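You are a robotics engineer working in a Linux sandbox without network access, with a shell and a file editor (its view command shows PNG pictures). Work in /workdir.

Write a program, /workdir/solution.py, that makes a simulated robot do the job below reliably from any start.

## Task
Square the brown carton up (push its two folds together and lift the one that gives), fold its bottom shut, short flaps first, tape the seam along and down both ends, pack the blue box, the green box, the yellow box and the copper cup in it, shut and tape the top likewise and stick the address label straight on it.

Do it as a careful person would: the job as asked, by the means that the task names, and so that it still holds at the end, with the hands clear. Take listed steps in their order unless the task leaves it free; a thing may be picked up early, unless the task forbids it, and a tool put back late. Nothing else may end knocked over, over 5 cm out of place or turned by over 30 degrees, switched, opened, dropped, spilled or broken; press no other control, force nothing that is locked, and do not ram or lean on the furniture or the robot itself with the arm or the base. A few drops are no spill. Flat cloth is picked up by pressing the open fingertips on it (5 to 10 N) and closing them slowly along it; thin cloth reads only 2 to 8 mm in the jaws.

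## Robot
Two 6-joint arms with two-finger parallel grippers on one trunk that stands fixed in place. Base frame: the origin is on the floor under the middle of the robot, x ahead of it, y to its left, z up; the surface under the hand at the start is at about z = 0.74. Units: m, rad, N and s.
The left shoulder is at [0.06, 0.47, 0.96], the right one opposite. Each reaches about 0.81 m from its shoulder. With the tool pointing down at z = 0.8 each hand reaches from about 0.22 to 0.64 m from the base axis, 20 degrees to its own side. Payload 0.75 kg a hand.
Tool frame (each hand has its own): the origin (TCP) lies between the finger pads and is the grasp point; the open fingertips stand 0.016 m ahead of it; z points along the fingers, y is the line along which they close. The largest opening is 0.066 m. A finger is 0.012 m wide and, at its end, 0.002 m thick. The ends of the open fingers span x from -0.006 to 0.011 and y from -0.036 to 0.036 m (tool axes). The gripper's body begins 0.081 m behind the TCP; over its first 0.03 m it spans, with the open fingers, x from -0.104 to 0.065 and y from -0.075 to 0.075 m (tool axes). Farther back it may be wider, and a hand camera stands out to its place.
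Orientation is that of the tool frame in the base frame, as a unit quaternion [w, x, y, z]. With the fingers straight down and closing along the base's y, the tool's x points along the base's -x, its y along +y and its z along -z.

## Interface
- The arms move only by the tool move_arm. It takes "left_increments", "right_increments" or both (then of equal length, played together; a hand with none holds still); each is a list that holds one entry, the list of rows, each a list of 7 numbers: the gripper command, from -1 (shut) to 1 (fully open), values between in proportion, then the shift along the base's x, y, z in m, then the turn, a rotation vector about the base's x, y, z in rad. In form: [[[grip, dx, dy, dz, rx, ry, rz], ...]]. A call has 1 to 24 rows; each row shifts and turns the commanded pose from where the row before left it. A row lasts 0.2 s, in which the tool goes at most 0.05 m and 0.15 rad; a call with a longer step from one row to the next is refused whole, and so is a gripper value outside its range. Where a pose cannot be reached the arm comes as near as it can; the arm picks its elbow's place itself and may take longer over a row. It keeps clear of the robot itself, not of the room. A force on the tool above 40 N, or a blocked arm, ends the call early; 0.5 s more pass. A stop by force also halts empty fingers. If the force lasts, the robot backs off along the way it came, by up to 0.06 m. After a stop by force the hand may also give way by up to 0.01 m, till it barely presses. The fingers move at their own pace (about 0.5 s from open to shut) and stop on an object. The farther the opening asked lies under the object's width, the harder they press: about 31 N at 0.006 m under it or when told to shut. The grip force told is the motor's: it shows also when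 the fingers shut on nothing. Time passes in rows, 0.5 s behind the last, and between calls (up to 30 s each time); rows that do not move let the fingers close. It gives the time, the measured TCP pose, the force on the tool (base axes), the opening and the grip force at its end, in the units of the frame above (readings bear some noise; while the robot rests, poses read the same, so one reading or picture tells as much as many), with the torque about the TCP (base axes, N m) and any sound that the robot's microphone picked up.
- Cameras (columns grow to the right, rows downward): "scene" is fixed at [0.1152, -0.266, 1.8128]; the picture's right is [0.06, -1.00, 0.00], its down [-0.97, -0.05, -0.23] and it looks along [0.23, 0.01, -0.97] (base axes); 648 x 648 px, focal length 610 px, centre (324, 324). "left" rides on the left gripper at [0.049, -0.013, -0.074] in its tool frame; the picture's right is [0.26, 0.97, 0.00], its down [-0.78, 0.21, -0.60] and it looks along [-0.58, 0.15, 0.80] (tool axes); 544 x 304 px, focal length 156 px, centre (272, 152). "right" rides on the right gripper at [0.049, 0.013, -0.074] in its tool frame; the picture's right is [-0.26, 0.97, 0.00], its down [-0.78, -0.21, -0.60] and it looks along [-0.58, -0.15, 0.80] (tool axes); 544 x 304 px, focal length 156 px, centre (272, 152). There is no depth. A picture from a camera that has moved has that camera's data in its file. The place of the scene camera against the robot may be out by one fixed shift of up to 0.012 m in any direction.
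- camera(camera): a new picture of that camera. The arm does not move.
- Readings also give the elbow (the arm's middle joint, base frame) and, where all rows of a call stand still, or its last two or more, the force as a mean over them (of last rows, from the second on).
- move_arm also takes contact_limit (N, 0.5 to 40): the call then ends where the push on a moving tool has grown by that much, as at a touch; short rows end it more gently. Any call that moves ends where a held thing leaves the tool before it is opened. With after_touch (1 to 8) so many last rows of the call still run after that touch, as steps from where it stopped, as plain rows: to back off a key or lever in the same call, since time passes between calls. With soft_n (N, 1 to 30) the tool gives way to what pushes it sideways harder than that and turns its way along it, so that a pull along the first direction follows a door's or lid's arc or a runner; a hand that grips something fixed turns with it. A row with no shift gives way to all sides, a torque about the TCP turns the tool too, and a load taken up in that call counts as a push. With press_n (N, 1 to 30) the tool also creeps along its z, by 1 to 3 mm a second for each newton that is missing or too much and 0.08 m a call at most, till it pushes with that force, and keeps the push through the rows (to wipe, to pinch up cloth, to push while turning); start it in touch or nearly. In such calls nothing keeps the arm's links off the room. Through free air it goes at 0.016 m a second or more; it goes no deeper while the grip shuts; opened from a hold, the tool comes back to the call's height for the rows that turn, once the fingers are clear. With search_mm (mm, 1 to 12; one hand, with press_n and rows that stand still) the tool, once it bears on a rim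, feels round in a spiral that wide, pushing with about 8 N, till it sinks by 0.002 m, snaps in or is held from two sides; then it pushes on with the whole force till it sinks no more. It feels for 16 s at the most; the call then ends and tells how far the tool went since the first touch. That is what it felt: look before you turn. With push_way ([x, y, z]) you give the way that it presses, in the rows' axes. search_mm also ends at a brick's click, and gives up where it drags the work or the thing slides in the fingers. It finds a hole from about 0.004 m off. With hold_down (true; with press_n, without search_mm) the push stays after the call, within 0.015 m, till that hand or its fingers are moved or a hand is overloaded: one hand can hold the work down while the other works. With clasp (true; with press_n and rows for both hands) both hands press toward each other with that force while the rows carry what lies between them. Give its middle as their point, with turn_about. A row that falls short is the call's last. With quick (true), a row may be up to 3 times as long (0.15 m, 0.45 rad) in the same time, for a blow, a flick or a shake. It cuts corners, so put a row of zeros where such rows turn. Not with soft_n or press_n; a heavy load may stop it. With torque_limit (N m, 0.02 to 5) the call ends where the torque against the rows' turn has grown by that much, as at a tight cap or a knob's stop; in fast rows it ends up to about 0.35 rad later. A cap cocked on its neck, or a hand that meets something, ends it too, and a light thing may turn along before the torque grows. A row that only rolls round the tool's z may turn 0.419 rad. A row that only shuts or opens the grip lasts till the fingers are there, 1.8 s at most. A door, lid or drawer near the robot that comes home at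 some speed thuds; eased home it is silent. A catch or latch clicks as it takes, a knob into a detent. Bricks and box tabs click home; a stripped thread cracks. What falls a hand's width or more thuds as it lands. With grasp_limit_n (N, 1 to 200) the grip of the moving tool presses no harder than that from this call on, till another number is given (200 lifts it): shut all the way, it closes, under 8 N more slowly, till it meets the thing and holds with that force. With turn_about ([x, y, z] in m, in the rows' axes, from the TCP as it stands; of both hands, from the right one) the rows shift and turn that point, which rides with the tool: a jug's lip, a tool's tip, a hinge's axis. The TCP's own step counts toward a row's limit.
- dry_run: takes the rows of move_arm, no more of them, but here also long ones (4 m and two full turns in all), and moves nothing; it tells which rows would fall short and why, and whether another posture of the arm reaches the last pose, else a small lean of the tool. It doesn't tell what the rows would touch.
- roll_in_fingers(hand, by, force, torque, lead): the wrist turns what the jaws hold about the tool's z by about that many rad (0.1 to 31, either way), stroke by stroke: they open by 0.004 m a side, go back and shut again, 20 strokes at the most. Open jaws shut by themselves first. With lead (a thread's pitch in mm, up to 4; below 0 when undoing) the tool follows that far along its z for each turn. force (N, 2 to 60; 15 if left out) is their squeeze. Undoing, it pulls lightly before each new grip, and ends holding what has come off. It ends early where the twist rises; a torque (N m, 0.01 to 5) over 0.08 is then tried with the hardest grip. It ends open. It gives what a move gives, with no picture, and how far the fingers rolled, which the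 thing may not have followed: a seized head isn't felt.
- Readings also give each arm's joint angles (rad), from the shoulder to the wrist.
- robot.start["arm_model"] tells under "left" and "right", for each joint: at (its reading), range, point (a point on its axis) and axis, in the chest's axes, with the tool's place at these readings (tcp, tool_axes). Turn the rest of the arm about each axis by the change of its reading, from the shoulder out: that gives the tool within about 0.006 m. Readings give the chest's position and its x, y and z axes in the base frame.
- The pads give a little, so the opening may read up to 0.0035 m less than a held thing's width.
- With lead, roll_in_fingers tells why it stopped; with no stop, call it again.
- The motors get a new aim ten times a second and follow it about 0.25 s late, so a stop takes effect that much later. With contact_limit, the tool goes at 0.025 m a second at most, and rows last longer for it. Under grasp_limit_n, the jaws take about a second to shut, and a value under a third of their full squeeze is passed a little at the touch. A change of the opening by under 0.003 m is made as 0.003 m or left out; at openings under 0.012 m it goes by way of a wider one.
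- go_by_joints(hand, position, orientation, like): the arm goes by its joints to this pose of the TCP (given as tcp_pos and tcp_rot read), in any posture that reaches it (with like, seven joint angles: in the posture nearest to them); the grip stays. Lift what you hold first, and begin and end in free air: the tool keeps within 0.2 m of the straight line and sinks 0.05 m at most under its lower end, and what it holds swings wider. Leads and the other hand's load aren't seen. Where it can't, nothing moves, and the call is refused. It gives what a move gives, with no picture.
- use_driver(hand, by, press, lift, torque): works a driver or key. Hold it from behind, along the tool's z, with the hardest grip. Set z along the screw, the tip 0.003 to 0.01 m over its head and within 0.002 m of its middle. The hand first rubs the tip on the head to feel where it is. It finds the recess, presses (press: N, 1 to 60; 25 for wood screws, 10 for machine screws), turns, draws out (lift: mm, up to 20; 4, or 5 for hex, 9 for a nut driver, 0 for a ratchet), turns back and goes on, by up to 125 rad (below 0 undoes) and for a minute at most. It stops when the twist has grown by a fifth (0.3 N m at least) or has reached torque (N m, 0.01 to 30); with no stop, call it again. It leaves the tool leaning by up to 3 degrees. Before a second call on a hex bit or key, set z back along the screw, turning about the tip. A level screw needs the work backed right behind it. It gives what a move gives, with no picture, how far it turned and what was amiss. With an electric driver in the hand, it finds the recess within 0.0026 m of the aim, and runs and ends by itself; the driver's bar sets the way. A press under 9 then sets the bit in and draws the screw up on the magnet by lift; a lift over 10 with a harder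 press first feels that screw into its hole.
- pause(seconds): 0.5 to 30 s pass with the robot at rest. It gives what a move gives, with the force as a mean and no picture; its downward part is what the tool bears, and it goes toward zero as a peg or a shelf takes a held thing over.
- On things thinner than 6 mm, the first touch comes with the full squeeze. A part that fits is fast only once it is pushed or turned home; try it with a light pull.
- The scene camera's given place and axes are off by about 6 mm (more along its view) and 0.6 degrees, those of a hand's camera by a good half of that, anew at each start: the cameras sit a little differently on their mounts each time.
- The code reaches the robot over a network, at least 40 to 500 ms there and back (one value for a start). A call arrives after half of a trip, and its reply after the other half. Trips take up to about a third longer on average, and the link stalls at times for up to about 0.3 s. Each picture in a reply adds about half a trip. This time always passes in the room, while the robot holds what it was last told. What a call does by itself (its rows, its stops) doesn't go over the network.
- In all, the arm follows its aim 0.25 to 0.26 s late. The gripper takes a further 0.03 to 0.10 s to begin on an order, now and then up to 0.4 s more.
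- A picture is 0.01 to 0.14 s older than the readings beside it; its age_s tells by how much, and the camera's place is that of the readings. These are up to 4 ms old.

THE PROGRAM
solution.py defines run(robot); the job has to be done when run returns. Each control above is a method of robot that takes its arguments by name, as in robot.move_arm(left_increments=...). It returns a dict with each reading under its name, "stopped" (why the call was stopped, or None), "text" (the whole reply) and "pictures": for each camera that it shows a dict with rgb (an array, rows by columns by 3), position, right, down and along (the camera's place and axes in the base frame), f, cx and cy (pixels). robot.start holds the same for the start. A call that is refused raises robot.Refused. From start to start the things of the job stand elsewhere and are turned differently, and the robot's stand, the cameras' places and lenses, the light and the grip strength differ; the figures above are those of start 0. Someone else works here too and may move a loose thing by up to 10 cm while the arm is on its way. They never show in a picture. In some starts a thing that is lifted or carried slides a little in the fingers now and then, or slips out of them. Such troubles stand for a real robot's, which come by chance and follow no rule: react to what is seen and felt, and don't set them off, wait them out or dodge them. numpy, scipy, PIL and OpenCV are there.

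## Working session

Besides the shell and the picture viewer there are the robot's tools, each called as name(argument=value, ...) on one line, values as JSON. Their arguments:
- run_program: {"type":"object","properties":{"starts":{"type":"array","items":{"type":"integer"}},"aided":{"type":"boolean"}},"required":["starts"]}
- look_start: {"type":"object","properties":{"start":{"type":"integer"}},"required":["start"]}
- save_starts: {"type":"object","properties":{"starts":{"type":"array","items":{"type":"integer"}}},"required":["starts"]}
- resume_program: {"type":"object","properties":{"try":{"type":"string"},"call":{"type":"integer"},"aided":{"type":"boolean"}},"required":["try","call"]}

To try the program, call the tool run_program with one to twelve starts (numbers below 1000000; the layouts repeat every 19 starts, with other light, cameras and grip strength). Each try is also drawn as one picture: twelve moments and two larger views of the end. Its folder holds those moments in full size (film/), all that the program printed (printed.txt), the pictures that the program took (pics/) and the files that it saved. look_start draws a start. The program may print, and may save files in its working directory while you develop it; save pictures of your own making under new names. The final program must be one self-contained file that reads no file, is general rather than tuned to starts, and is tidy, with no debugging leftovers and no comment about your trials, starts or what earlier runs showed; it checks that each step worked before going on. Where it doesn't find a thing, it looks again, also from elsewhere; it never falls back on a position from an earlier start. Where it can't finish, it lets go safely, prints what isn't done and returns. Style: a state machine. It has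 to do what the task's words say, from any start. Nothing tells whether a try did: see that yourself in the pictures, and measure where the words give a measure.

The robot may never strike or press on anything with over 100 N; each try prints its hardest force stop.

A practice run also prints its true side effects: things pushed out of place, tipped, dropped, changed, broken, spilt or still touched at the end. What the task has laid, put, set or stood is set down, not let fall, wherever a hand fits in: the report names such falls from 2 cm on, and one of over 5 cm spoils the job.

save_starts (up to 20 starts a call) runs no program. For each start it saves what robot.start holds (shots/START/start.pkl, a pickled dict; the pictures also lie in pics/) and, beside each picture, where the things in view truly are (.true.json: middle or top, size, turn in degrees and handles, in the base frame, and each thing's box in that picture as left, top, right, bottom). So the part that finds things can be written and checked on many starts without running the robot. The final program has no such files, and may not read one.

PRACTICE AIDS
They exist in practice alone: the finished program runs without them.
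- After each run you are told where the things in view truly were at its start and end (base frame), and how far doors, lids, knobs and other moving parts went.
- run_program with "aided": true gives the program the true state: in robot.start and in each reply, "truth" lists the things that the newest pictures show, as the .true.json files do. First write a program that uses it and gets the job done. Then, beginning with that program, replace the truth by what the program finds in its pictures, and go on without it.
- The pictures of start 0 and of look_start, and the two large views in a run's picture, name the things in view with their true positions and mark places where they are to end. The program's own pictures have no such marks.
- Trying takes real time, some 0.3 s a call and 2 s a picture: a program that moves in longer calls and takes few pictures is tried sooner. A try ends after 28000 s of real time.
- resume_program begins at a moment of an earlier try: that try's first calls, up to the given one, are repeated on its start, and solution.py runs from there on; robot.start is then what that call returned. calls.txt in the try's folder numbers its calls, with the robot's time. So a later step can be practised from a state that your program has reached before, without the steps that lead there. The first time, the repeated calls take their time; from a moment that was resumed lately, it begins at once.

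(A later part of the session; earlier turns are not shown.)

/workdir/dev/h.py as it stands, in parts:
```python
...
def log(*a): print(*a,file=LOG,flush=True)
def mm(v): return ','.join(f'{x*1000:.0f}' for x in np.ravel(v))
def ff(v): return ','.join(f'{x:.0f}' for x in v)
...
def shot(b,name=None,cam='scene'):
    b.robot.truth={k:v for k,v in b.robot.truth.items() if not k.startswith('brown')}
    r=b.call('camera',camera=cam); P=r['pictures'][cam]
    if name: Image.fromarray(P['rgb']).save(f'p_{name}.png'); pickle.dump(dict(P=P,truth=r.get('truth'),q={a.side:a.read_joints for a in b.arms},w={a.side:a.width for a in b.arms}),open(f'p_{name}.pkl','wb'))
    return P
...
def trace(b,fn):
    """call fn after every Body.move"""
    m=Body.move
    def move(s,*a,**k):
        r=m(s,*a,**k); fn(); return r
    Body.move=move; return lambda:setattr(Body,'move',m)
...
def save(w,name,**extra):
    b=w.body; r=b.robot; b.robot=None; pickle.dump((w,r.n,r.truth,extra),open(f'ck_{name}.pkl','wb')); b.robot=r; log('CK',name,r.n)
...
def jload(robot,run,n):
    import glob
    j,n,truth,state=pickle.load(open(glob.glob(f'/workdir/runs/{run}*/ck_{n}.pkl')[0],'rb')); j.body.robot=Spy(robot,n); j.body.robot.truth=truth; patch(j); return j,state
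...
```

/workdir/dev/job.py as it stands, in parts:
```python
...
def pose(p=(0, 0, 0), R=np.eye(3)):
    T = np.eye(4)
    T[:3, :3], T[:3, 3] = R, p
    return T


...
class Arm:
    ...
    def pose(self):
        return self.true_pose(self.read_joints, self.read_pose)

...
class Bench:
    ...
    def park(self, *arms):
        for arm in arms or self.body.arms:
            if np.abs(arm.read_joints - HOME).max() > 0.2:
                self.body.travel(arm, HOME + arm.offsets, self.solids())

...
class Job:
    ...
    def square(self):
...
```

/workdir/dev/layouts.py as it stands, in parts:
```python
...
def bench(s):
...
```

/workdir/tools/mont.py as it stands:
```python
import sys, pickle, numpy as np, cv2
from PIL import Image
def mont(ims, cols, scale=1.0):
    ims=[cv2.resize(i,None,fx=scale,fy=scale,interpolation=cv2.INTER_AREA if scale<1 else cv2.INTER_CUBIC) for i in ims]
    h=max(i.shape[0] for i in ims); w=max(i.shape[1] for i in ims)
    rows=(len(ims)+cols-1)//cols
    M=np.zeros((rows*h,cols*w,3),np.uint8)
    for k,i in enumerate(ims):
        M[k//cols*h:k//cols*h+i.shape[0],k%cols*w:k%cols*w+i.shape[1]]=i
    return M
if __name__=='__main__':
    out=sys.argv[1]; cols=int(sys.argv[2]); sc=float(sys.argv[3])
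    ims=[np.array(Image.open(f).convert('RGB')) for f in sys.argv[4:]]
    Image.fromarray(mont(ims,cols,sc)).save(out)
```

```bash
cd /workdir && cut -c1-150 runs/116_start24/log.txt | head -40; cat src/58_squaring.py; python3 tools/mont.py view/m.png 3 0.62 runs/116_start24/p_sb218.png runs/116_start24/p_sb352.png runs/116_start24/p_sb501.png
```

```text
0 survey
94 square
    95 seen C(390,-104) y-83 r90 a2/2 s0,0,0,0 l0,0,0,0 [] err cart(2,-3;0)
  > 95 take left copper cup
116 square
    119 seen C(390,-104) y-83 r90 a2/2 s0,0,0,0 l0,0,0,0 [] err cart(2,-3;0)
  > 119 take left green box
148 square
    152 seen C(390,-104) y-83 r90 a2/2 s0,0,0,0 l0,0,0,0 [] err cart(2,-3;0)
  > 152 slide right carton
167 square
    171 seen C(373,-39) y-80 r90 a3/2 s0,0,0,0 l0,0,0,0 [] err cart(2,-2;0)
  > 171 raise_walls
  ! 218 move_arm stopped in row 1 (left hand): the force on the tool passed its limit at 45 N (the readings []
  SETBACK 218 a move was stopped ['square', 'g', 'raise_walls', 'go']
227 square
    234 seen C(385,-8) y-84 r90 a32/32 s0,0,0,0 l0,0,0,0 [] err cart(2,-2;-0)
  > 234 slide right carton
248 square
    252 seen C(375,6) y-86 r90 a19/18 s0,0,0,0 l1,-1,1,1 [] err cart(3,-3;-0)
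  > 252 slide right carton
266 square
    271 seen C(374,6) y-87 r90 a9/8 s0,0,0,0 l1,-1,1,1 [] err cart(3,-2;-1)
  > 271 slide right carton
285 square
    289 seen C(367,-3) y-86 r90 a6/5 s0,0,0,0 l1,-1,1,1 [] err cart(2,-2;-0)
  > 289 slide right carton
304 square
    309 seen C(354,8) y-81 r90 a5/4 s0,0,0,0 l1,-1,1,1 [] err cart(3,-2;-1)
  > 309 raise_walls
  ! 352 move_arm stopped in row 1 (left hand): the force on the tool passed its limit at 42 N (the readings []
  SETBACK 352 a move was stopped ['square', 'g', 'raise_walls', 'go']
361 square
    368 seen C(373,2) y-88 r90 a19/19 s0,0,0,0 l1,-1,1,1 [] err cart(3,-2;-0)
  > 368 slide right carton
383 square
    388 seen C(372,3) y-88 r90 a7/6 s0,0,0,0 l1,-1,1,1 [] err cart(3,-2;-0)
  > 388 slide right carton
403 square
    407 seen C(372,-18) y-87 r90 a5/5 s0,0,0,0 l1,-1,1,1 [] err cart(3,-2;0)
# ---------------------------------------------------------------- squaring

FENCE_GAP, FENCE_UNTIL, OVERBENT = 0.005, 85, 135
LIFT_ANGLES = (2, 6, 10, 14, 18, 24, 32, 42, 54, 66, 76, 85, 95, 105, 115, 125, 135)
Squaring = namedtuple("Squaring", "place frame fence lifter")


def table_frame(carton):
    """For the carton on its front wall: the frame on the table under the left fold, with x towards the right fold."""
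    return planar(*apply(carton.T, X * -INNER_LENGTH / 2)[:2], bearing(carton.T[:3, 0]))


def lifter_pose(frame, angle, flip, overdrive=0.0):
    """The open right hand with one fingertip against the right fold, at an angle (degrees) of the walls.
    As they rise the hand comes upright, so that the other fingertip bears on top."""
    R = leaning(-X, rad(np.interp(angle, (40, 85), (30, 5)))) @ turn(Z * flip * math.pi / 2)
    fold = vec(INNER_LENGTH + INNER_WIDTH * math.cos(rad(angle)), 0, CARD + INNER_WIDTH * math.sin(rad(angle)))
    tip = fold + vec(np.interp(angle, (2, 90), (0, CARD)) - overdrive, 0, np.interp(angle, (2, 60), (-0.0005, -0.003)))
    return frame @ tips_at(tip + R[:, 1] * np.sign(R[2, 1]) * FULL_OPENING / 2, R)


def plan_fence(arm, carton, frame, solids):
    """How the shut left hand stands on the table as a stop for the left fold: first with the edge of its fingertips
    as high as the crease, so that a push opens the fold, then leaning back out of the wall's way."""
    paths, costs = [], []
    risen = Solids(carton.as_if(angle=rad(FENCE_UNTIL)).boxes())
    for skew, tilt in itertools.product(rad([0, -15, 15, -30, 30, -45, 45]), rad([45, 52, 58])):
        first, last = (frame @ tips_at(X * -FENCE_GAP + Z * 0.01 * math.sin(lean) - R @ X * -0.0055, R)
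                       for lean in (rad(20), tilt) for R in [leaning(heading(skew), lean)])
        if arm.hand_gap(last, risen, 0) > 0.008:
            paths.append([moved(first, Z * 0.05), first, last, moved(last, Z * 0.06 - last[:3, 2] * 0.015 - frame[:3, 0] * 0.05)])
            costs.append(0.4 * abs(skew) + 0.3 * tilt)
    return arm.choose(paths, np.array(costs), solids, 0)


def plan_lifter(arm, carton, frame, solids):
    start, paths = deg(carton.angle), []
    for flip in (1, -1):
        behind = lifter_pose(frame, start, flip, -0.01)
        paths.append([moved(behind, Z * 0.06), behind] + [lifter_pose(frame, angle, flip) for angle in LIFT_ANGLES if angle > start])
    return arm.choose(paths, 0, solids, FULL_OPENING)


def plan_squaring(body, carton, solids):
    """How the hands raise the walls, with no fence if these stand high enough; None if there is no room."""
    if solids.gap(carton.as_if(angle=rad(OVERBENT)).boxes()) < 0.006:
        return None
    for aside in (0, -0.035):
        frame, needs_fence = table_frame(carton) @ pose(Y * aside), carton.angle < rad(62)
        lifter = plan_lifter(body.right, carton, frame, solids)
        fence = plan_fence(body.left, carton, frame, solids) if lifter and needs_fence else None
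        if lifter and lifter.score > 0.45 and (not needs_fence or fence and fence.score > 0.2 - 3 * abs(aside)):
            return Squaring(carton.T, frame, fence, lifter)
    return None


def squaring_place(bench, solids):
    """The plan for the nearest pose of the carton in which it can be squared; None if there is none."""
    body, carton = bench.body, bench.carton
    places = [resting(x, y, yaw, ON_FRONT) for x, y, yaw in itertools.product(
        np.arange(max(0.32, bench.near_edge + 0.09), 0.5, 0.02), np.arange(-0.26, 0.02, 0.01), rad(np.arange(-110, -69, 5)))]
    here = corners(carton.boxes())
    places.sort(key=lambda T: np.abs(apply(T @ np.linalg.inv(carton.T), here) - here).mean())
    plans = [(plan_squaring(body, carton.as_if(T), solids) for T in places[::step]) for step in (3, 1)]
    return plan_squaring(body, carton, solids) or next((
        plan for margin, some in zip((0.012, 0.004), plans) for plan in filter(None, some)
        if all(plan_squaring(body, carton.as_if(moved(plan.place, Y * shift)), solids) for shift in (margin, -margin))
        and clear_path(carton, slide_path(carton, plan.place), solids) > margin / 3), None)


def squaring_room(bench, plan):
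    """The boxes that the carton, on its way and when it rises, and the left arm take up."""
    carton = bench.carton
    return ([box for T in slide_path(carton, plan.place) for box in carton.as_if(T).boxes()]
            + carton.as_if(plan.place, rad(OVERBENT)).boxes()
            + [box for q in (plan.fence.joints[1:3] if plan.fence else []) for box in bench.body.left.boxes(q)])


def raise_walls(bench, plan):
    """Push the folds together, lift the right one and bend the walls past square for a while."""
    body, carton = bench.body, bench.carton
    left, right = body.arms
    _, frame, fence, lifter = plan
    along, flip, start = frame[:3, 0], (1, -1)[lifter.index], deg(carton.angle)
    if fence:
        body.reach(left, fence, 0, bench.solids())
        body.go({left: moved(fence.poses[1], Z * 0.004)}, pace=0.01, fix=2)
        body.go({left: moved(fence.poses[1], Z * -0.003)}, pace=0.003, fix=1, loose=Z)
        frame = moved(frame, -along * FENCE_GAP)
    body.reach(right, lifter, FULL_OPENING, bench.solids())
    bench.confirm(carton)
    body.go({right: moved(lifter.poses[1], Z * 0.004)}, pace=0.01, fix=2)
    for overdrive in (-0.012, -0.005, 0.002):
        body.go({right: lifter_pose(frame, start, flip, overdrive)}, pace=0.003, fix=2, within=0.0007, loose=along)
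    for angle in [start] + [angle for angle in LIFT_ANGLES if start < angle <= FENCE_UNTIL]:
        overdrive = np.interp(angle, (2, 16, 24, 42), (0.01, 0.014, 0.012, 0.004))
        goals = {right: lifter_pose(frame, angle, flip, overdrive)}
        if fence and angle > 30:
            goals[left] = moved(between(*fence.poses[1:3], 30)[min(int(angle) - 30, 29)], Z * -0.003)
        body.go(goals, pace=0.008, fix=1, within=0.002, loose=along)
    carton.T, carton.angle = moved(carton.T, (frame - plan.frame)[:3, 3]), max(carton.angle, rad(FENCE_UNTIL))
    body.shift({right: Z * -0.005}, pace=0.003)
    if fence:
        body.go({left: fence.poses[3]})
        bench.park(left)
    arc = [angle for angle in LIFT_ANGLES if angle > deg(carton.angle)]
    for angle in arc:
        body.go({right: moved(lifter_pose(frame, angle, flip), Z * -0.005)}, pace=0.01, fix=1, within=0.002, loose=Z)
    body.call("pause", seconds=20)
    for angle in arc[-2::-1] + [FENCE_UNTIL]:
        body.go({right: moved(lifter_pose(frame, angle, flip, -0.004), Z * 0.004)}, pace=0.012, fix=1, within=0.003)
    body.go({right: moved(right.aim, Z * 0.05 + along * 0.02)}, fix=1, within=0.005)
```

View /workdir/view/m.png

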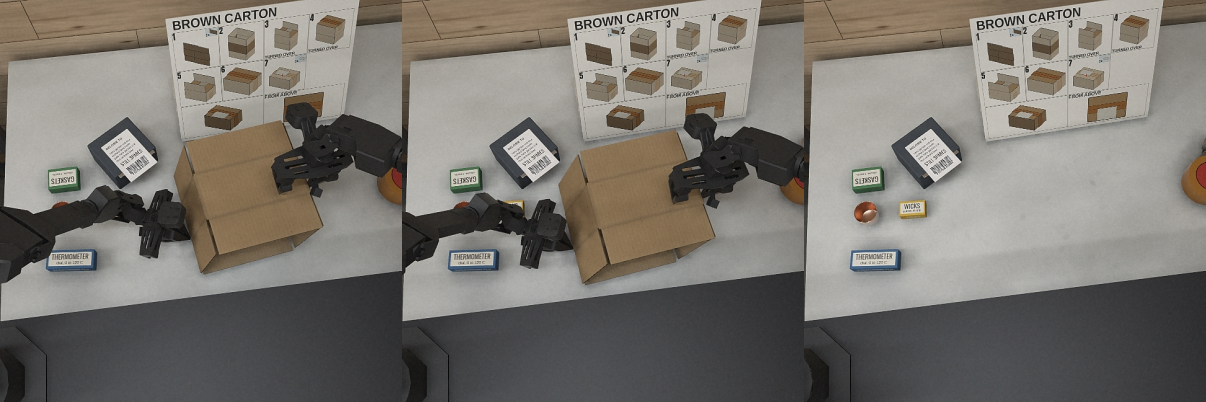

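```bash
cd /workdir && cut -c1-150 runs/116_start24/log.txt | sed -n 41,52p; cat > solution.py <<'E'
import sys; sys.path.insert(0,'/workdir/dev')
from h import *
def run(robot):
    j,s=jload(robot,'116_start24',403); b=j.body; k=[0]
    def fn():
        T=b.robot.truth; a=T.get('brown carton left wall',{}).get('now'); c=T['brown carton']
        log(k[0],b.robot.n,'L e',mm(b.left.pose[:3,3]-b.left.aim[:3,3]),'ld',mm(b.left.lead[:3]),'F',ff(b.left.force),'R',mm(b.right.tip),'F',ff(b.right.force),'a',a,mm(c['centre']),c['yaw'],c['tilt']); k[0]+=1
    un=trace(b,fn)
    try: j.square(); shot(b,'a'); j.bench.park(); shot(b,'b')
    except Setback as e: log(e)
    fn()
E
```

```text
  > 407 slide right carton
422 square
    426 seen C(369,-26) y-86 r90 a5/4 s0,0,0,0 l1,-1,1,1 [] err cart(3,-2;-0)
  > 426 raise_walls
497 square
    501 seen C(368,-21) y-86 r90 a85/74 s0,0,0,0 l-2,-2,3,2 [] err cart(47,586;7)
  SETBACK 501 the carton is not to be seen ['square', 'refresh', 'refresh']
504 square
    505 seen C(368,-21) y-86 r90 a85/106 s0,0,0,0 l-4,-3,4,1 [] err cart(47,586;7)
  SETBACK 505 the carton is not to be seen ['square', 'refresh', 'refresh']
508 square
    509 seen C(368,-21) y-86 r90 a85/106 s0,0,0,0 l-4,-4,4,1 [] err cart(47,586;7)
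```

resume_program(try="116_start24", call=403, aided=true)

```text
start 24: the program ran to its end; ended at 523 s after 24 calls; force stops 2, the hardest at 45 N; side effects: none; picture: runs/117_start24/film.png
truly, at the start (base frame, m): brown carton middle [0.388, -0.101, 0.742], turned -83.0 degrees; blue box middle [0.302, 0.337, 0.756], turned -96.0 degrees; brown carton inside top [0.343, -0.107, 0.818], turned -83.0 degrees; green box middle [0.367, 0.07, 0.754], turned 172.0 degrees; yellow box middle [0.415, 0.248, 0.752], turned -93.0 degrees; copper cup middle [0.296, 0.196, 0.761], turned -71.0 degrees; address label middle [0.52, 0.185, 0.815], turned -56.0 degrees; brown carton left wall middle [0.383, -0.067, 0.748], turned to 2.0 degrees (shut 90.0, open 0.0); brown carton back wall middle [0.407, -0.25, 0.751], turned to 178.0 degrees (shut 90.0, open 0.0); brown carton front top flap middle [0.476, -0.09, 0.742], turned to 0.0 degrees (shut 90.0, open 0.0); brown carton left top flap middle [0.467, -0.056, 0.748], turned to 0.0 degrees (shut 90.0, open 0.0); brown carton front bottom flap middle [0.299, -0.113, 0.742], turned to 0.0 degrees (shut 90.0, open 0.0); brown carton left bottom flap middle [0.299, -0.078, 0.748], turned to 0.0 degrees (shut 90.0, open 0.0); brown carton back top flap middle [0.495, -0.239, 0.751], turned to 0.0 degrees (shut 90.0, open 0.0); brown carton back bottom flap middle [0.319, -0.262, 0.751], turned to 0.0 degrees (shut 90.0, open 0.0); leaflet middle [0.681, -0.146, 0.873], turned -87.0 degrees
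truly, at the end (base frame, m): brown carton middle [0.365, -0.023, 0.742], turned -86.0 degrees; blue box middle [0.302, 0.337, 0.756], turned -96.0 degrees; brown carton inside top [0.321, -0.026, 0.818], turned -86.0 degrees; green box middle [0.503, 0.351, 0.754], turned 90.0 degrees; yellow box middle [0.415, 0.248, 0.752], turned -93.0 degrees; copper cup middle [0.411, 0.351, 0.761], turned -97.0 degrees; address label middle [0.52, 0.185, 0.815], turned -56.0 degrees; red tape gun middle [0.36, -0.464, 0.769], turned 7.0 degrees
truly, parts that move: brown carton left wall turns from 90 (shut) to 0 (open) degrees: 2 at the start, 2 to 88.9 on the way, 4.2 at the end; brown carton back wall turns from 90 (shut) to 0 (open) degrees: 178 at the start, 91.1 to 178 on the way, 175.8 at the end; brown carton front top flap turns from 90 (shut) to 0 (open) degrees: 0 at the start, 0 to 0.7 on the way, 0.3 at the end; brown carton left top flap turns from 90 (shut) to 0 (open) degrees: 0 at the start, 0 to 0.2 on the way, 0 at the end; brown carton front bottom flap turns from 90 (shut) to 0 (open) degrees: 0 at the start, 0 to 0.2 on the way, 0.1 at the end; brown carton left bottom flap turns from 90 (shut) to 0 (open) degrees: 0 at the start, 0 to 0.2 on the way, 0.2 at the end; brown carton back top flap turns from 90 (shut) to 0 (open) degrees: 0 at the start, 0 to 0 on the way, 0 at the end; brown carton back bottom flap turns from 90 (shut) to 0 (open) degrees: 0 at the start, 0 to 0 on the way, 0 at the end
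```

```bash
cd /workdir && cut -c1-150 runs/117*/log.txt
```

```text
0 413 L e 0,1,-3 ld 0,0,0 F 2,-0,0 R 376,-98,807 F -6,-8,2 a 4.7 369,-16,742 -87.0 0
1 417 L e 0,0,-3 ld 0,0,0 F 1,-0,1 R 376,-97,762 F 4,3,2 a 4.7 369,-16,742 -87.0 0
2 422 L e 0,0,-3 ld 0,0,0 F 1,1,0 R 376,-96,803 F -1,-2,-6 a 4.2 365,-23,742 -86.0 0
3 427 L e 0,0,-3 ld 0,0,0 F 1,0,0 R 203,-566,1102 F 6,-2,4 a None 365,-23,742 -86.0 0
```

```bash
cd /workdir && sed -i "s/'116_start24',403/'116_start24',422/" solution.py
```

```text
(no output)
```

resume_program(try="116_start24", call=422, aided=true)

```text
start 24: the program crashed; ended at 623 s after 77 calls; force stops 0; side effects: none; picture: runs/118_start24/film.png
truly, at the start (base frame, m): brown carton middle [0.388, -0.101, 0.742], turned -83.0 degrees; blue box middle [0.302, 0.337, 0.756], turned -96.0 degrees; brown carton inside top [0.343, -0.107, 0.818], turned -83.0 degrees; green box middle [0.367, 0.07, 0.754], turned 172.0 degrees; yellow box middle [0.415, 0.248, 0.752], turned -93.0 degrees; copper cup middle [0.296, 0.196, 0.761], turned -71.0 degrees; address label middle [0.52, 0.185, 0.815], turned -56.0 degrees; brown carton left wall middle [0.383, -0.067, 0.748], turned to 2.0 degrees (shut 90.0, open 0.0); brown carton back wall middle [0.407, -0.25, 0.751], turned to 178.0 degrees (shut 90.0, open 0.0); brown carton front top flap middle [0.476, -0.09, 0.742], turned to 0.0 degrees (shut 90.0, open 0.0); brown carton left top flap middle [0.467, -0.056, 0.748], turned to 0.0 degrees (shut 90.0, open 0.0); brown carton front bottom flap middle [0.299, -0.113, 0.742], turned to 0.0 degrees (shut 90.0, open 0.0); brown carton left bottom flap middle [0.299, -0.078, 0.748], turned to 0.0 degrees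 (shut 90.0, open 0.0); brown carton back top flap middle [0.495, -0.239, 0.751], turned to 0.0 degrees (shut 90.0, open 0.0); brown carton back bottom flap middle [0.319, -0.262, 0.751], turned to 0.0 degrees (shut 90.0, open 0.0); leaflet middle [0.681, -0.146, 0.873], turned -87.0 degrees
truly, at the end (base frame, m): blue box middle [0.302, 0.337, 0.756], turned -96.0 degrees; green box middle [0.503, 0.351, 0.754], turned 90.0 degrees; yellow box middle [0.415, 0.248, 0.752], turned -93.0 degrees; copper cup middle [0.411, 0.351, 0.761], turned -97.0 degrees; address label middle [0.52, 0.185, 0.815], turned -56.0 degrees; red tape gun middle [0.36, -0.464, 0.769], turned 7.0 degrees
truly, parts that move: brown carton left wall turns from 90 (shut) to 0 (open) degrees: 2 at the start, 2 to 135 on the way, 92.5 at the end; brown carton back wall turns from 90 (shut) to 0 (open) degrees: 178 at the start, 45 to 178 on the way, 87.5 at the end; brown carton front top flap turns from 90 (shut) to 0 (open) degrees: 0 at the start, 0 to 0.3 on the way, 0.3 at the end; brown carton left top flap turns from 90 (shut) to 0 (open) degrees: 0 at the start, 0 to 9.5 on the way, 1.3 at the end; brown carton front bottom flap turns from 90 (shut) to 0 (open) degrees: 0 at the start, 0 to 0.1 on the way, 0.1 at the end; brown carton left bottom flap turns from 90 (shut) to 0 (open) degrees: 0 at the start, 0 to 0.2 on the way, 0.2 at the end; brown carton back top flap turns from 90 (shut) to 0 (open) degrees: 0 at the start, -5.3 to 0 on the way, -1.2 at the end; brown carton back bottom flap turns from 90 (shut) to 0 (open) degrees: 0 at the start, 0 to 0 on the way, 0 at the end
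Traceback (most recent call last):
  File "solution.py", line 11, in run
    fn()
    ~~^^
  File "solution.py", line 6, in fn
    T=b.robot.truth; a=T.get('brown carton left wall',{}).get('now'); c=T['brown carton']
                                                                        ~^^^^^^^^^^^^^^^^
KeyError: 'brown carton'
```

```bash
cd /workdir && cut -c1-150 runs/118*/log.txt
```

```text
0 432 L e -1,2,-3 ld 3,-6,6 F -6,6,2 R 201,-565,1102 F 4,-2,3 a 4.2 366,-24,742 -86.0 0
1 435 L e 0,-1,-1 ld 3,-1,3 F 1,-2,1 R 201,-565,1102 F 4,-2,1 a 4.2 366,-24,742 -86.0 0
2 436 L e 1,-0,4 ld 3,-1,3 F -2,2,9 R 201,-565,1102 F 3,-2,0 a 4.2 366,-24,742 -86.0 0
3 441 L e 1,-0,4 ld 3,-1,3 F -4,3,11 R 385,-267,831 F 1,-0,4 a 4.2 366,-24,742 -86.0 0
4 445 L e 1,-0,4 ld 3,-1,3 F -3,4,11 R 383,-267,774 F -1,0,3 a 4.2 366,-24,742 -86.0 0
5 448 L e 1,-0,4 ld 3,-1,3 F -2,4,11 R 385,-267,770 F -1,0,-1 a 4.2 366,-24,742 -86.0 0
6 451 L e 1,-0,4 ld 3,-1,3 F -3,4,11 R 385,-261,771 F -7,-2,0 a 4.2 366,-24,742 -86.0 0
7 452 L e 1,-0,4 ld 3,-1,3 F -4,4,11 R 384,-255,772 F -7,-3,2 a 4.5 366,-24,742 -86.0 0
8 453 L e 1,-0,4 ld 3,-1,3 F -4,4,11 R 384,-252,772 F -7,-9,2 a 4.8 366,-24,742 -86.0 0
9 455 L e 1,-0,4 ld 3,-1,3 F -2,4,12 R 385,-252,772 F 2,-5,-5 a 4.8 366,-24,742 -86.0 0
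10 457 L e 1,-0,4 ld 3,-1,3 F -3,5,11 R 386,-250,785 F 8,-6,-5 a 10.0 366,-24,742 -86.0 0
11 459 L e 1,-0,4 ld 3,-1,3 F -2,4,11 R 386,-247,797 F 7,-8,-4 a 14.8 366,-24,742 -86.0 0
12 460 L e 1,-0,4 ld 3,-1,3 F -2,5,12 R 384,-246,804 F -1,-9,-4 a 17.5 366,-24,742 -86.0 0
13 461 L e 1,-0,4 ld 3,-1,3 F -2,4,12 R 382,-241,818 F -1,-8,-5 a 23.3 366,-24,742 -86.0 0
14 463 L e 3,-0,4 ld -0,-2,-0 F 1,1,18 R 383,-230,841 F -4,-2,-5 a 33.4 366,-24,742 -86.0 0
15 465 L e 4,-2,4 ld -4,-2,-5 F 4,4,18 R 382,-220,856 F -0,-2,-6 a 41.3 366,-24,742 -86.0 0
16 467 L e 5,-2,4 ld -8,-2,-9 F 3,7,20 R 381,-195,875 F -2,-3,-5 a 53.6 366,-24,742 -86.0 0
17 469 L e 4,-3,4 ld -12,-2,-14 F 2,6,20 R 381,-165,891 F 1,-1,4 a 66.8 366,-24,742 -86.0 0
18 471 L e 4,-3,4 ld -17,-3,-18 F 2,12,27 R 377,-141,892 F -8,-8,-1 a 76.7 366,-24,742 -86.0 0
19 473 L e 5,-3,4 ld -21,-3,-22 F 4,16,34 R 375,-118,894 F -9,-11,-1 a 85.7 366,-24,742 -86.0 0
20 474 L e 5,-3,4 ld -21,-3,-22 F 4,16,34 R 375,-117,894 F -4,-6,9 a 86.2 366,-24,742 -86.0 0
21 475 L e -26,-1,-40 ld -21,-3,-22 F 7,-6,-7 R 375,-117,894 F -3,-5,10 a 84.7 366,-24,742 -86.0 0
22 480 L e 2,0,-6 ld 0,0,0 F 3,2,-3 R 374,-89,894 F -8,-11,5 a 95.3 366,-24,742 -86.0 0
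23 481 L e 2,0,-6 ld 0,0,0 F 2,1,-3 R 372,-63,890 F -7,-10,5 a 105.3 366,-24,742 -86.0 0
24 482 L e 2,0,-6 ld 0,0,0 F 3,0,-4 R 371,-38,881 F -7,-9,4 a 115.5 366,-24,742 -86.0 0
25 483 L e 1,1,-5 ld 0,0,0 F 2,1,-2 R 368,-15,865 F -4,-7,4 a 127.1 366,-24,742 -86.0 0
26 485 L e 1,1,-5 ld 0,0,0 F 3,1,-1 R 367,2,851 F -13,-21,8 a 135.0 366,-24,742 -86.0 0
27 488 L e 1,1,-3 ld 0,0,0 F 2,2,0 R 368,-21,868 F 11,15,0 a 125.6 366,-24,742 -86.0 0
28 489 L e 1,1,-3 ld 0,0,0 F 2,1,0 R 370,-43,882 F 10,14,-0 a 115.1 366,-24,742 -86.0 0
29 490 L e 1,1,-3 ld 0,0,0 F 1,1,1 R 373,-66,890 F 11,13,-0 a 105.4 366,-24,742 -86.0 0
30 491 L e 1,1,-3 ld 0,0,0 F 2,1,0 R 375,-91,897 F 10,12,-0 a 95.6 366,-24,742 -86.0 0
31 493 L e 0,1,-3 ld 0,0,0 F 2,0,0 R 375,-119,897 F 10,10,-0 a 92.5 366,-24,742 -86.0 0
32 494 L e 0,1,-3 ld 0,0,0 F 2,1,1 R 376,-139,943 F -0,-0,-6 a 92.5 366,-24,742 -86.0 0
```

```bash
cd /workdir && ls runs/118*/film | tr '\n' ' '; tail -8 runs/118*/calls.txt | tr '\n' ';'; python3 tools/mont.py view/m.png 2 0.7 runs/118*/p_a.png runs/118*/p_b.png $(ls runs/118*/film/* | tail -2)
```

```text
00_495s.png 01_522s.png 02_522s.png 03_522s.png 04_540s.png 05_569s.png 06_569s.png 07_609s.png 08_618s.png 09_622s.png 10_622s.png 11_623s.png 492 615.7 s move_arm;493 616.5 s move_arm;494 617.8 s move_arm;495 617.9 s camera;496 619.6 s go_by_joints;497 621.0 s go_by_joints;498 622.3 s go_by_joints;499 622.4 s camera;
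```

View /workdir/view/m.png

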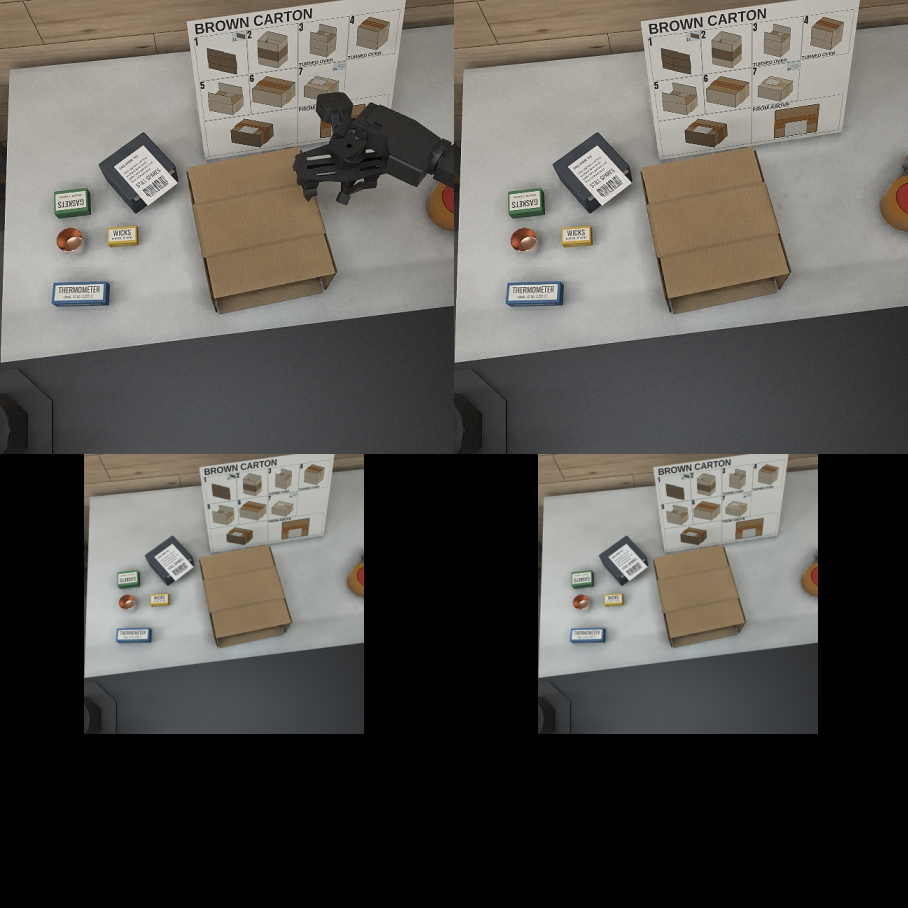

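```bash
cd /workdir && ls runs/116_start24/film | tr '\n' ' '; sed -n '474,502p' runs/116_start24/calls.txt | awk '{printf "%s %s %s;",$1,$2,substr($4,1,2)}'; ls runs/116_start24/pics | tail -12 | tr '\n' ' '; cat > solution.py <<'E'
import sys; sys.path.insert(0,'/workdir/dev')
from h import *
def run(robot):
    r=robot.start; log({k:np.round(v,3) for k,v in r.items() if k.startswith('right')})
    for cam in('scene','right'):
        r=robot.camera(camera=cam); Image.fromarray(r['pictures'][cam]['rgb']).save(f'p_{cam}.png')
        log([(t['name'][13:],mm(t['centre']),t.get('now'),t.get('tilt')) for t in r['truth'] if 'carton' in t['name'] and 'flap' not in t['name'] and 'centre' in t])
E
```

```text
00_0s.png 01_42s.png 02_102s.png 03_170s.png 04_247s.png 05_325s.png 06_431s.png 07_478s.png 08_522s.png 09_623s.png 10_652s.png 11_664s.png 474 572.8 mo;475 573.8 mo;476 575.4 mo;477 576.8 go;478 578.2 go;479 579.5 go;480 580.8 mo;481 581.6 mo;482 582.8 mo;483 583.7 mo;484 584.9 mo;485 586.1 mo;486 586.9 mo;487 588.2 mo;488 608.8 pa;489 610.0 mo;490 610.8 mo;491 612.1 mo;492 612.9 mo;493 614.1 mo;494 615.4 mo;495 616.2 mo;496 617.4 mo;497 618.6 mo;498 620.0 go;499 621.3 go;500 622.7 go;501 622.8 ca;502 630.1 ca;539_scene.json 539_scene.png 542_scene.json 542_scene.png 543_scene.json 543_scene.png 546_scene.json 546_scene.png 547_scene.json 547_scene.png 548_scene.json 548_scene.png 
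```

resume_program(try="116_start24", call=497, aided=true)

```text
start 24: the program ran to its end; ended at 619 s after 2 calls; force stops 0; side effects: spares carton right is still touched; picture: runs/119_start24/film.png
truly, at the start (base frame, m): brown carton middle [0.388, -0.101, 0.742], turned -83.0 degrees; blue box middle [0.302, 0.337, 0.756], turned -96.0 degrees; brown carton inside top [0.343, -0.107, 0.818], turned -83.0 degrees; green box middle [0.367, 0.07, 0.754], turned 172.0 degrees; yellow box middle [0.415, 0.248, 0.752], turned -93.0 degrees; copper cup middle [0.296, 0.196, 0.761], turned -71.0 degrees; address label middle [0.52, 0.185, 0.815], turned -56.0 degrees; brown carton left wall middle [0.383, -0.067, 0.748], turned to 2.0 degrees (shut 90.0, open 0.0); brown carton back wall middle [0.407, -0.25, 0.751], turned to 178.0 degrees (shut 90.0, open 0.0); brown carton front top flap middle [0.476, -0.09, 0.742], turned to 0.0 degrees (shut 90.0, open 0.0); brown carton left top flap middle [0.467, -0.056, 0.748], turned to 0.0 degrees (shut 90.0, open 0.0); brown carton front bottom flap middle [0.299, -0.113, 0.742], turned to 0.0 degrees (shut 90.0, open 0.0); brown carton left bottom flap middle [0.299, -0.078, 0.748], turned to 0.0 degrees (shut 90.0, open 0.0); brown carton back top flap middle [0.495, -0.239, 0.751], turned to 0.0 degrees (shut 90.0, open 0.0); brown carton back bottom flap middle [0.319, -0.262, 0.751], turned to 0.0 degrees (shut 90.0, open 0.0); leaflet middle [0.681, -0.146, 0.873], turned -87.0 degrees
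truly, at the end (base frame, m): brown carton middle [0.371, -0.183, 0.792], turned -85.0 degrees; blue box middle [0.302, 0.337, 0.756], turned -96.0 degrees; green box middle [0.503, 0.351, 0.754], turned 90.0 degrees; yellow box middle [0.415, 0.248, 0.752], turned -93.0 degrees; copper cup middle [0.411, 0.351, 0.761], turned -97.0 degrees; address label middle [0.52, 0.185, 0.815], turned -56.0 degrees; brown carton back wall middle [0.365, -0.071, 0.897], turned to 69.4 degrees (shut 90.0, open 0.0); brown carton right wall middle [0.377, -0.226, 0.895], turned to 110.6 degrees (shut 90.0, open 0.0); brown carton back top flap middle [0.453, -0.064, 0.895], turned to -1.2 degrees (shut 90.0, open 0.0); brown carton back bottom flap middle [0.276, -0.078, 0.9], turned to 0.0 degrees (shut 90.0, open 0.0); brown carton right top flap middle [0.461, -0.22, 0.893], turned to 0.0 degrees (shut 90.0, open 0.0); brown carton right bottom flap middle [0.292, -0.233, 0.897], turned to 0.0 degrees (shut 90.0, open 0.0); brown carton front bottom flap middle [0.282, -0.19, 0.795], turned to 0.3 degrees (shut 90.0, open 0.0); brown carton left wall middle [0.358, -0.028, 0.794], turned to 110.6 degrees (shut 90.0, open 0.0); brown carton left top flap middle [0.443, -0.022, 0.792], turned to 1.2 degrees (shut 90.0, open 0.0); brown carton left bottom flap middle [0.274, -0.035, 0.797], turned to 0.2 degrees (shut 90.0, open 0.0)
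truly, parts that move: brown carton left wall turns from 90 (shut) to 0 (open) degrees: 2 at the start, 2 to 135 on the way, 110.6 at the end; brown carton back wall turns from 90 (shut) to 0 (open) degrees: 178 at the start, 45 to 178 on the way, 69.4 at the end; brown carton front top flap turns from 90 (shut) to 0 (open) degrees: 0 at the start, 0 to 1.8 on the way, 1.2 at the end; brown carton left top flap turns from 90 (shut) to 0 (open) degrees: 0 at the start, 0 to 10 on the way, 1.2 at the end; brown carton front bottom flap turns from 90 (shut) to 0 (open) degrees: 0 at the start, 0 to 0.3 on the way, 0.3 at the end; brown carton left bottom flap turns from 90 (shut) to 0 (open) degrees: 0 at the start, 0 to 0.2 on the way, 0.2 at the end; brown carton back top flap turns from 90 (shut) to 0 (open) degrees: 0 at the start, -5.7 to 0 on the way, -1.2 at the end; brown carton back bottom flap turns from 90 (shut) to 0 (open) degrees: 0 at the start, 0 to 0 on the way, 0 at the end
```

```bash
cd /workdir && cut -c1-450 runs/119*/log.txt;  python3 tools/mont.py view/m.png 2 0.9 runs/119*/p_scene.png runs/119*/p_right.png
```

```text
{'right_tcp_pos': array([ 0.376, -0.14 ,  0.96 ]), 'right_tcp_rot': array([ 0.002, -0.061,  0.998,  0.031]), 'right_wrist_force': array([-1.9,  1. , -6.3]), 'right_moment': array([ 0.27, -0.2 , -0.04]), 'right_grip_width': np.float64(0.066), 'right_gripper_force': np.float64(0.0), 'right_joint angles': array([0.789, 0.335, 0.   , 1.449, 0.045, 1.314, 0.654]), 'right_elbow': array([ 0.169, -0.36 ,  1.224]), "right joints allow a turn about the too
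[('', '370,-181,791', None, 26), ('back wall', '364,-71,898', 69.6, None), ('right wall', '376,-226,894', 110.4, None), ('left wall', '358,-26,795', 110.4, None)]
[('', '370,-183,792', None, 27), ('back wall', '365,-71,897', 69.4, None), ('right wall', '377,-226,895', 110.6, None), ('left wall', '358,-28,794', 110.6, None)]
```

View /workdir/view/m.png

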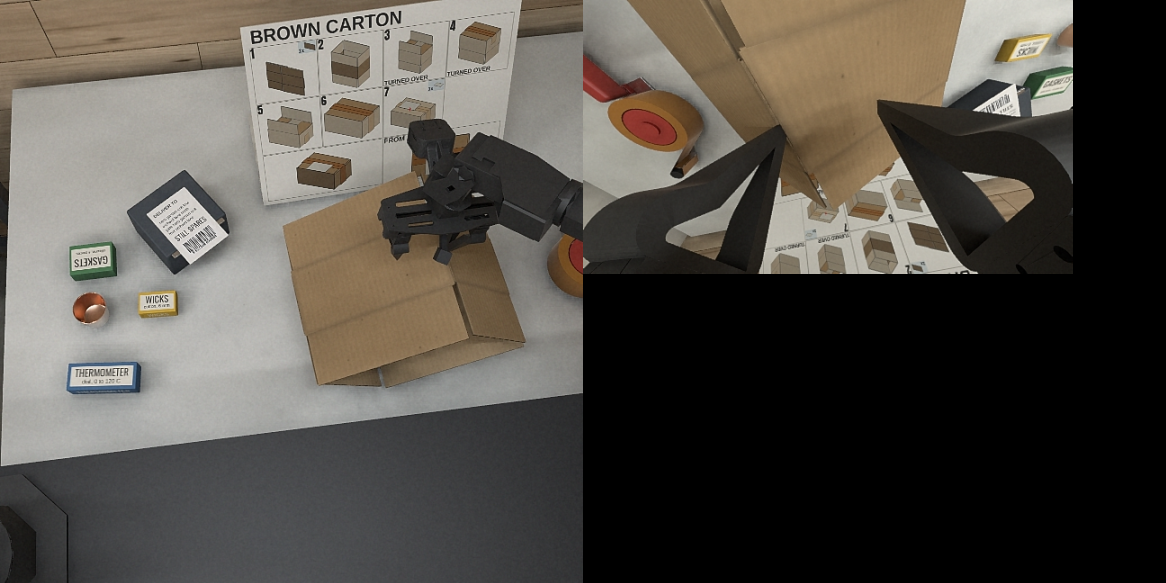

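resume_program(try="116_start24", call=488, aided=true)

```text
start 24: the program ran to its end; ended at 610 s after 2 calls; force stops 0; side effects: spares carton right is still touched; spares carton back is still touched; picture: runs/120_start24/film.png
truly, at the start (base frame, m): brown carton middle [0.388, -0.101, 0.742], turned -83.0 degrees; blue box middle [0.302, 0.337, 0.756], turned -96.0 degrees; brown carton inside top [0.343, -0.107, 0.818], turned -83.0 degrees; green box middle [0.367, 0.07, 0.754], turned 172.0 degrees; yellow box middle [0.415, 0.248, 0.752], turned -93.0 degrees; copper cup middle [0.296, 0.196, 0.761], turned -71.0 degrees; address label middle [0.52, 0.185, 0.815], turned -56.0 degrees; brown carton left wall middle [0.383, -0.067, 0.748], turned to 2.0 degrees (shut 90.0, open 0.0); brown carton back wall middle [0.407, -0.25, 0.751], turned to 178.0 degrees (shut 90.0, open 0.0); brown carton front top flap middle [0.476, -0.09, 0.742], turned to 0.0 degrees (shut 90.0, open 0.0); brown carton left top flap middle [0.467, -0.056, 0.748], turned to 0.0 degrees (shut 90.0, open 0.0); brown carton front bottom flap middle [0.299, -0.113, 0.742], turned to 0.0 degrees (shut 90.0, open 0.0); brown carton left bottom flap middle [0.299, -0.078, 0.748], turned to 0.0 degrees (shut 90.0, open 0.0); brown carton back top flap middle [0.495, -0.239, 0.751], turned to 0.0 degrees (shut 90.0, open 0.0); brown carton back bottom flap middle [0.319, -0.262, 0.751], turned to 0.0 degrees (shut 90.0, open 0.0); leaflet middle [0.681, -0.146, 0.873], turned -87.0 degrees
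truly, at the end (base frame, m): brown carton middle [0.366, -0.022, 0.742], turned -84.0 degrees; blue box middle [0.302, 0.337, 0.756], turned -96.0 degrees; brown carton inside top [0.322, -0.027, 0.818], turned -84.0 degrees; green box middle [0.503, 0.351, 0.754], turned 90.0 degrees; yellow box middle [0.415, 0.248, 0.752], turned -93.0 degrees; copper cup middle [0.411, 0.351, 0.761], turned -97.0 degrees; address label middle [0.52, 0.185, 0.815], turned -56.0 degrees; brown carton back wall middle [0.355, 0.084, 0.851], turned to 45.0 degrees (shut 90.0, open 0.0); brown carton right wall middle [0.373, -0.08, 0.798], turned to 135.0 degrees (shut 90.0, open 0.0); brown carton back top flap middle [0.443, 0.093, 0.855], turned to -5.7 degrees (shut 90.0, open 0.0); brown carton back bottom flap middle [0.266, 0.074, 0.851], turned to 0.0 degrees (shut 90.0, open 0.0); brown carton right top flap middle [0.457, -0.07, 0.798], turned to 0.0 degrees (shut 90.0, open 0.0); brown carton right bottom flap middle [0.288, -0.089, 0.798], turned to 0.0 degrees (shut 90.0, open 0.0); brown carton left wall middle [0.348, 0.142, 0.795], turned to 135.0 degrees (shut 90.0, open 0.0); brown carton front bottom flap middle [0.278, -0.032, 0.742], turned to 0.3 degrees (shut 90.0, open 0.0); brown carton left bottom flap middle [0.264, 0.132, 0.795], turned to 0.2 degrees (shut 90.0, open 0.0)
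truly, parts that move: brown carton left wall turns from 90 (shut) to 0 (open) degrees: 2 at the start, 2 to 135 on the way, 135 at the end; brown carton back wall turns from 90 (shut) to 0 (open) degrees: 178 at the start, 45 to 178 on the way, 45 at the end; brown carton front top flap turns from 90 (shut) to 0 (open) degrees: 0 at the start, 0 to 0.3 on the way, 0.3 at the end; brown carton left top flap turns from 90 (shut) to 0 (open) degrees: 0 at the start, 0 to 10 on the way, 10 at the end; brown carton front bottom flap turns from 90 (shut) to 0 (open) degrees: 0 at the start, 0 to 0.3 on the way, 0.3 at the end; brown carton left bottom flap turns from 90 (shut) to 0 (open) degrees: 0 at the start, 0 to 0.2 on the way, 0.2 at the end; brown carton back top flap turns from 90 (shut) to 0 (open) degrees: 0 at the start, -5.7 to 0 on the way, -5.7 at the end; brown carton back bottom flap turns from 90 (shut) to 0 (open) degrees: 0 at the start, 0 to 0 on the way, 0 at the end
```

```bash
cd /workdir && cut -c1-250 runs/120*/log.txt;  python3 tools/mont.py view/m.png 2 0.8 runs/120*/p_scene.png runs/120*/p_right.png
```

```text
{'right_tcp_pos': array([0.369, 0.005, 0.865]), 'right_tcp_rot': array([ 0.008, -0.067,  0.997,  0.029]), 'right_wrist_force': array([-4.2, -7.9, 11.6]), 'right_mean force': array([ -7.1 , -11.52,  11.21]), 'right_moment': array([-0.52, -0.04,  0.16]
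[('', '366,-22,742', None, 0), ('back wall', '355,84,851', 45.0, None), ('right wall', '373,-80,798', 135.0, None), ('left wall', '348,142,795', 135.0, None)]
[('', '366,-22,742', None, 0), ('back wall', '355,84,851', 45.0, None), ('right wall', '373,-80,798', 135.0, None), ('left wall', '348,142,795', 135.0, None)]
```

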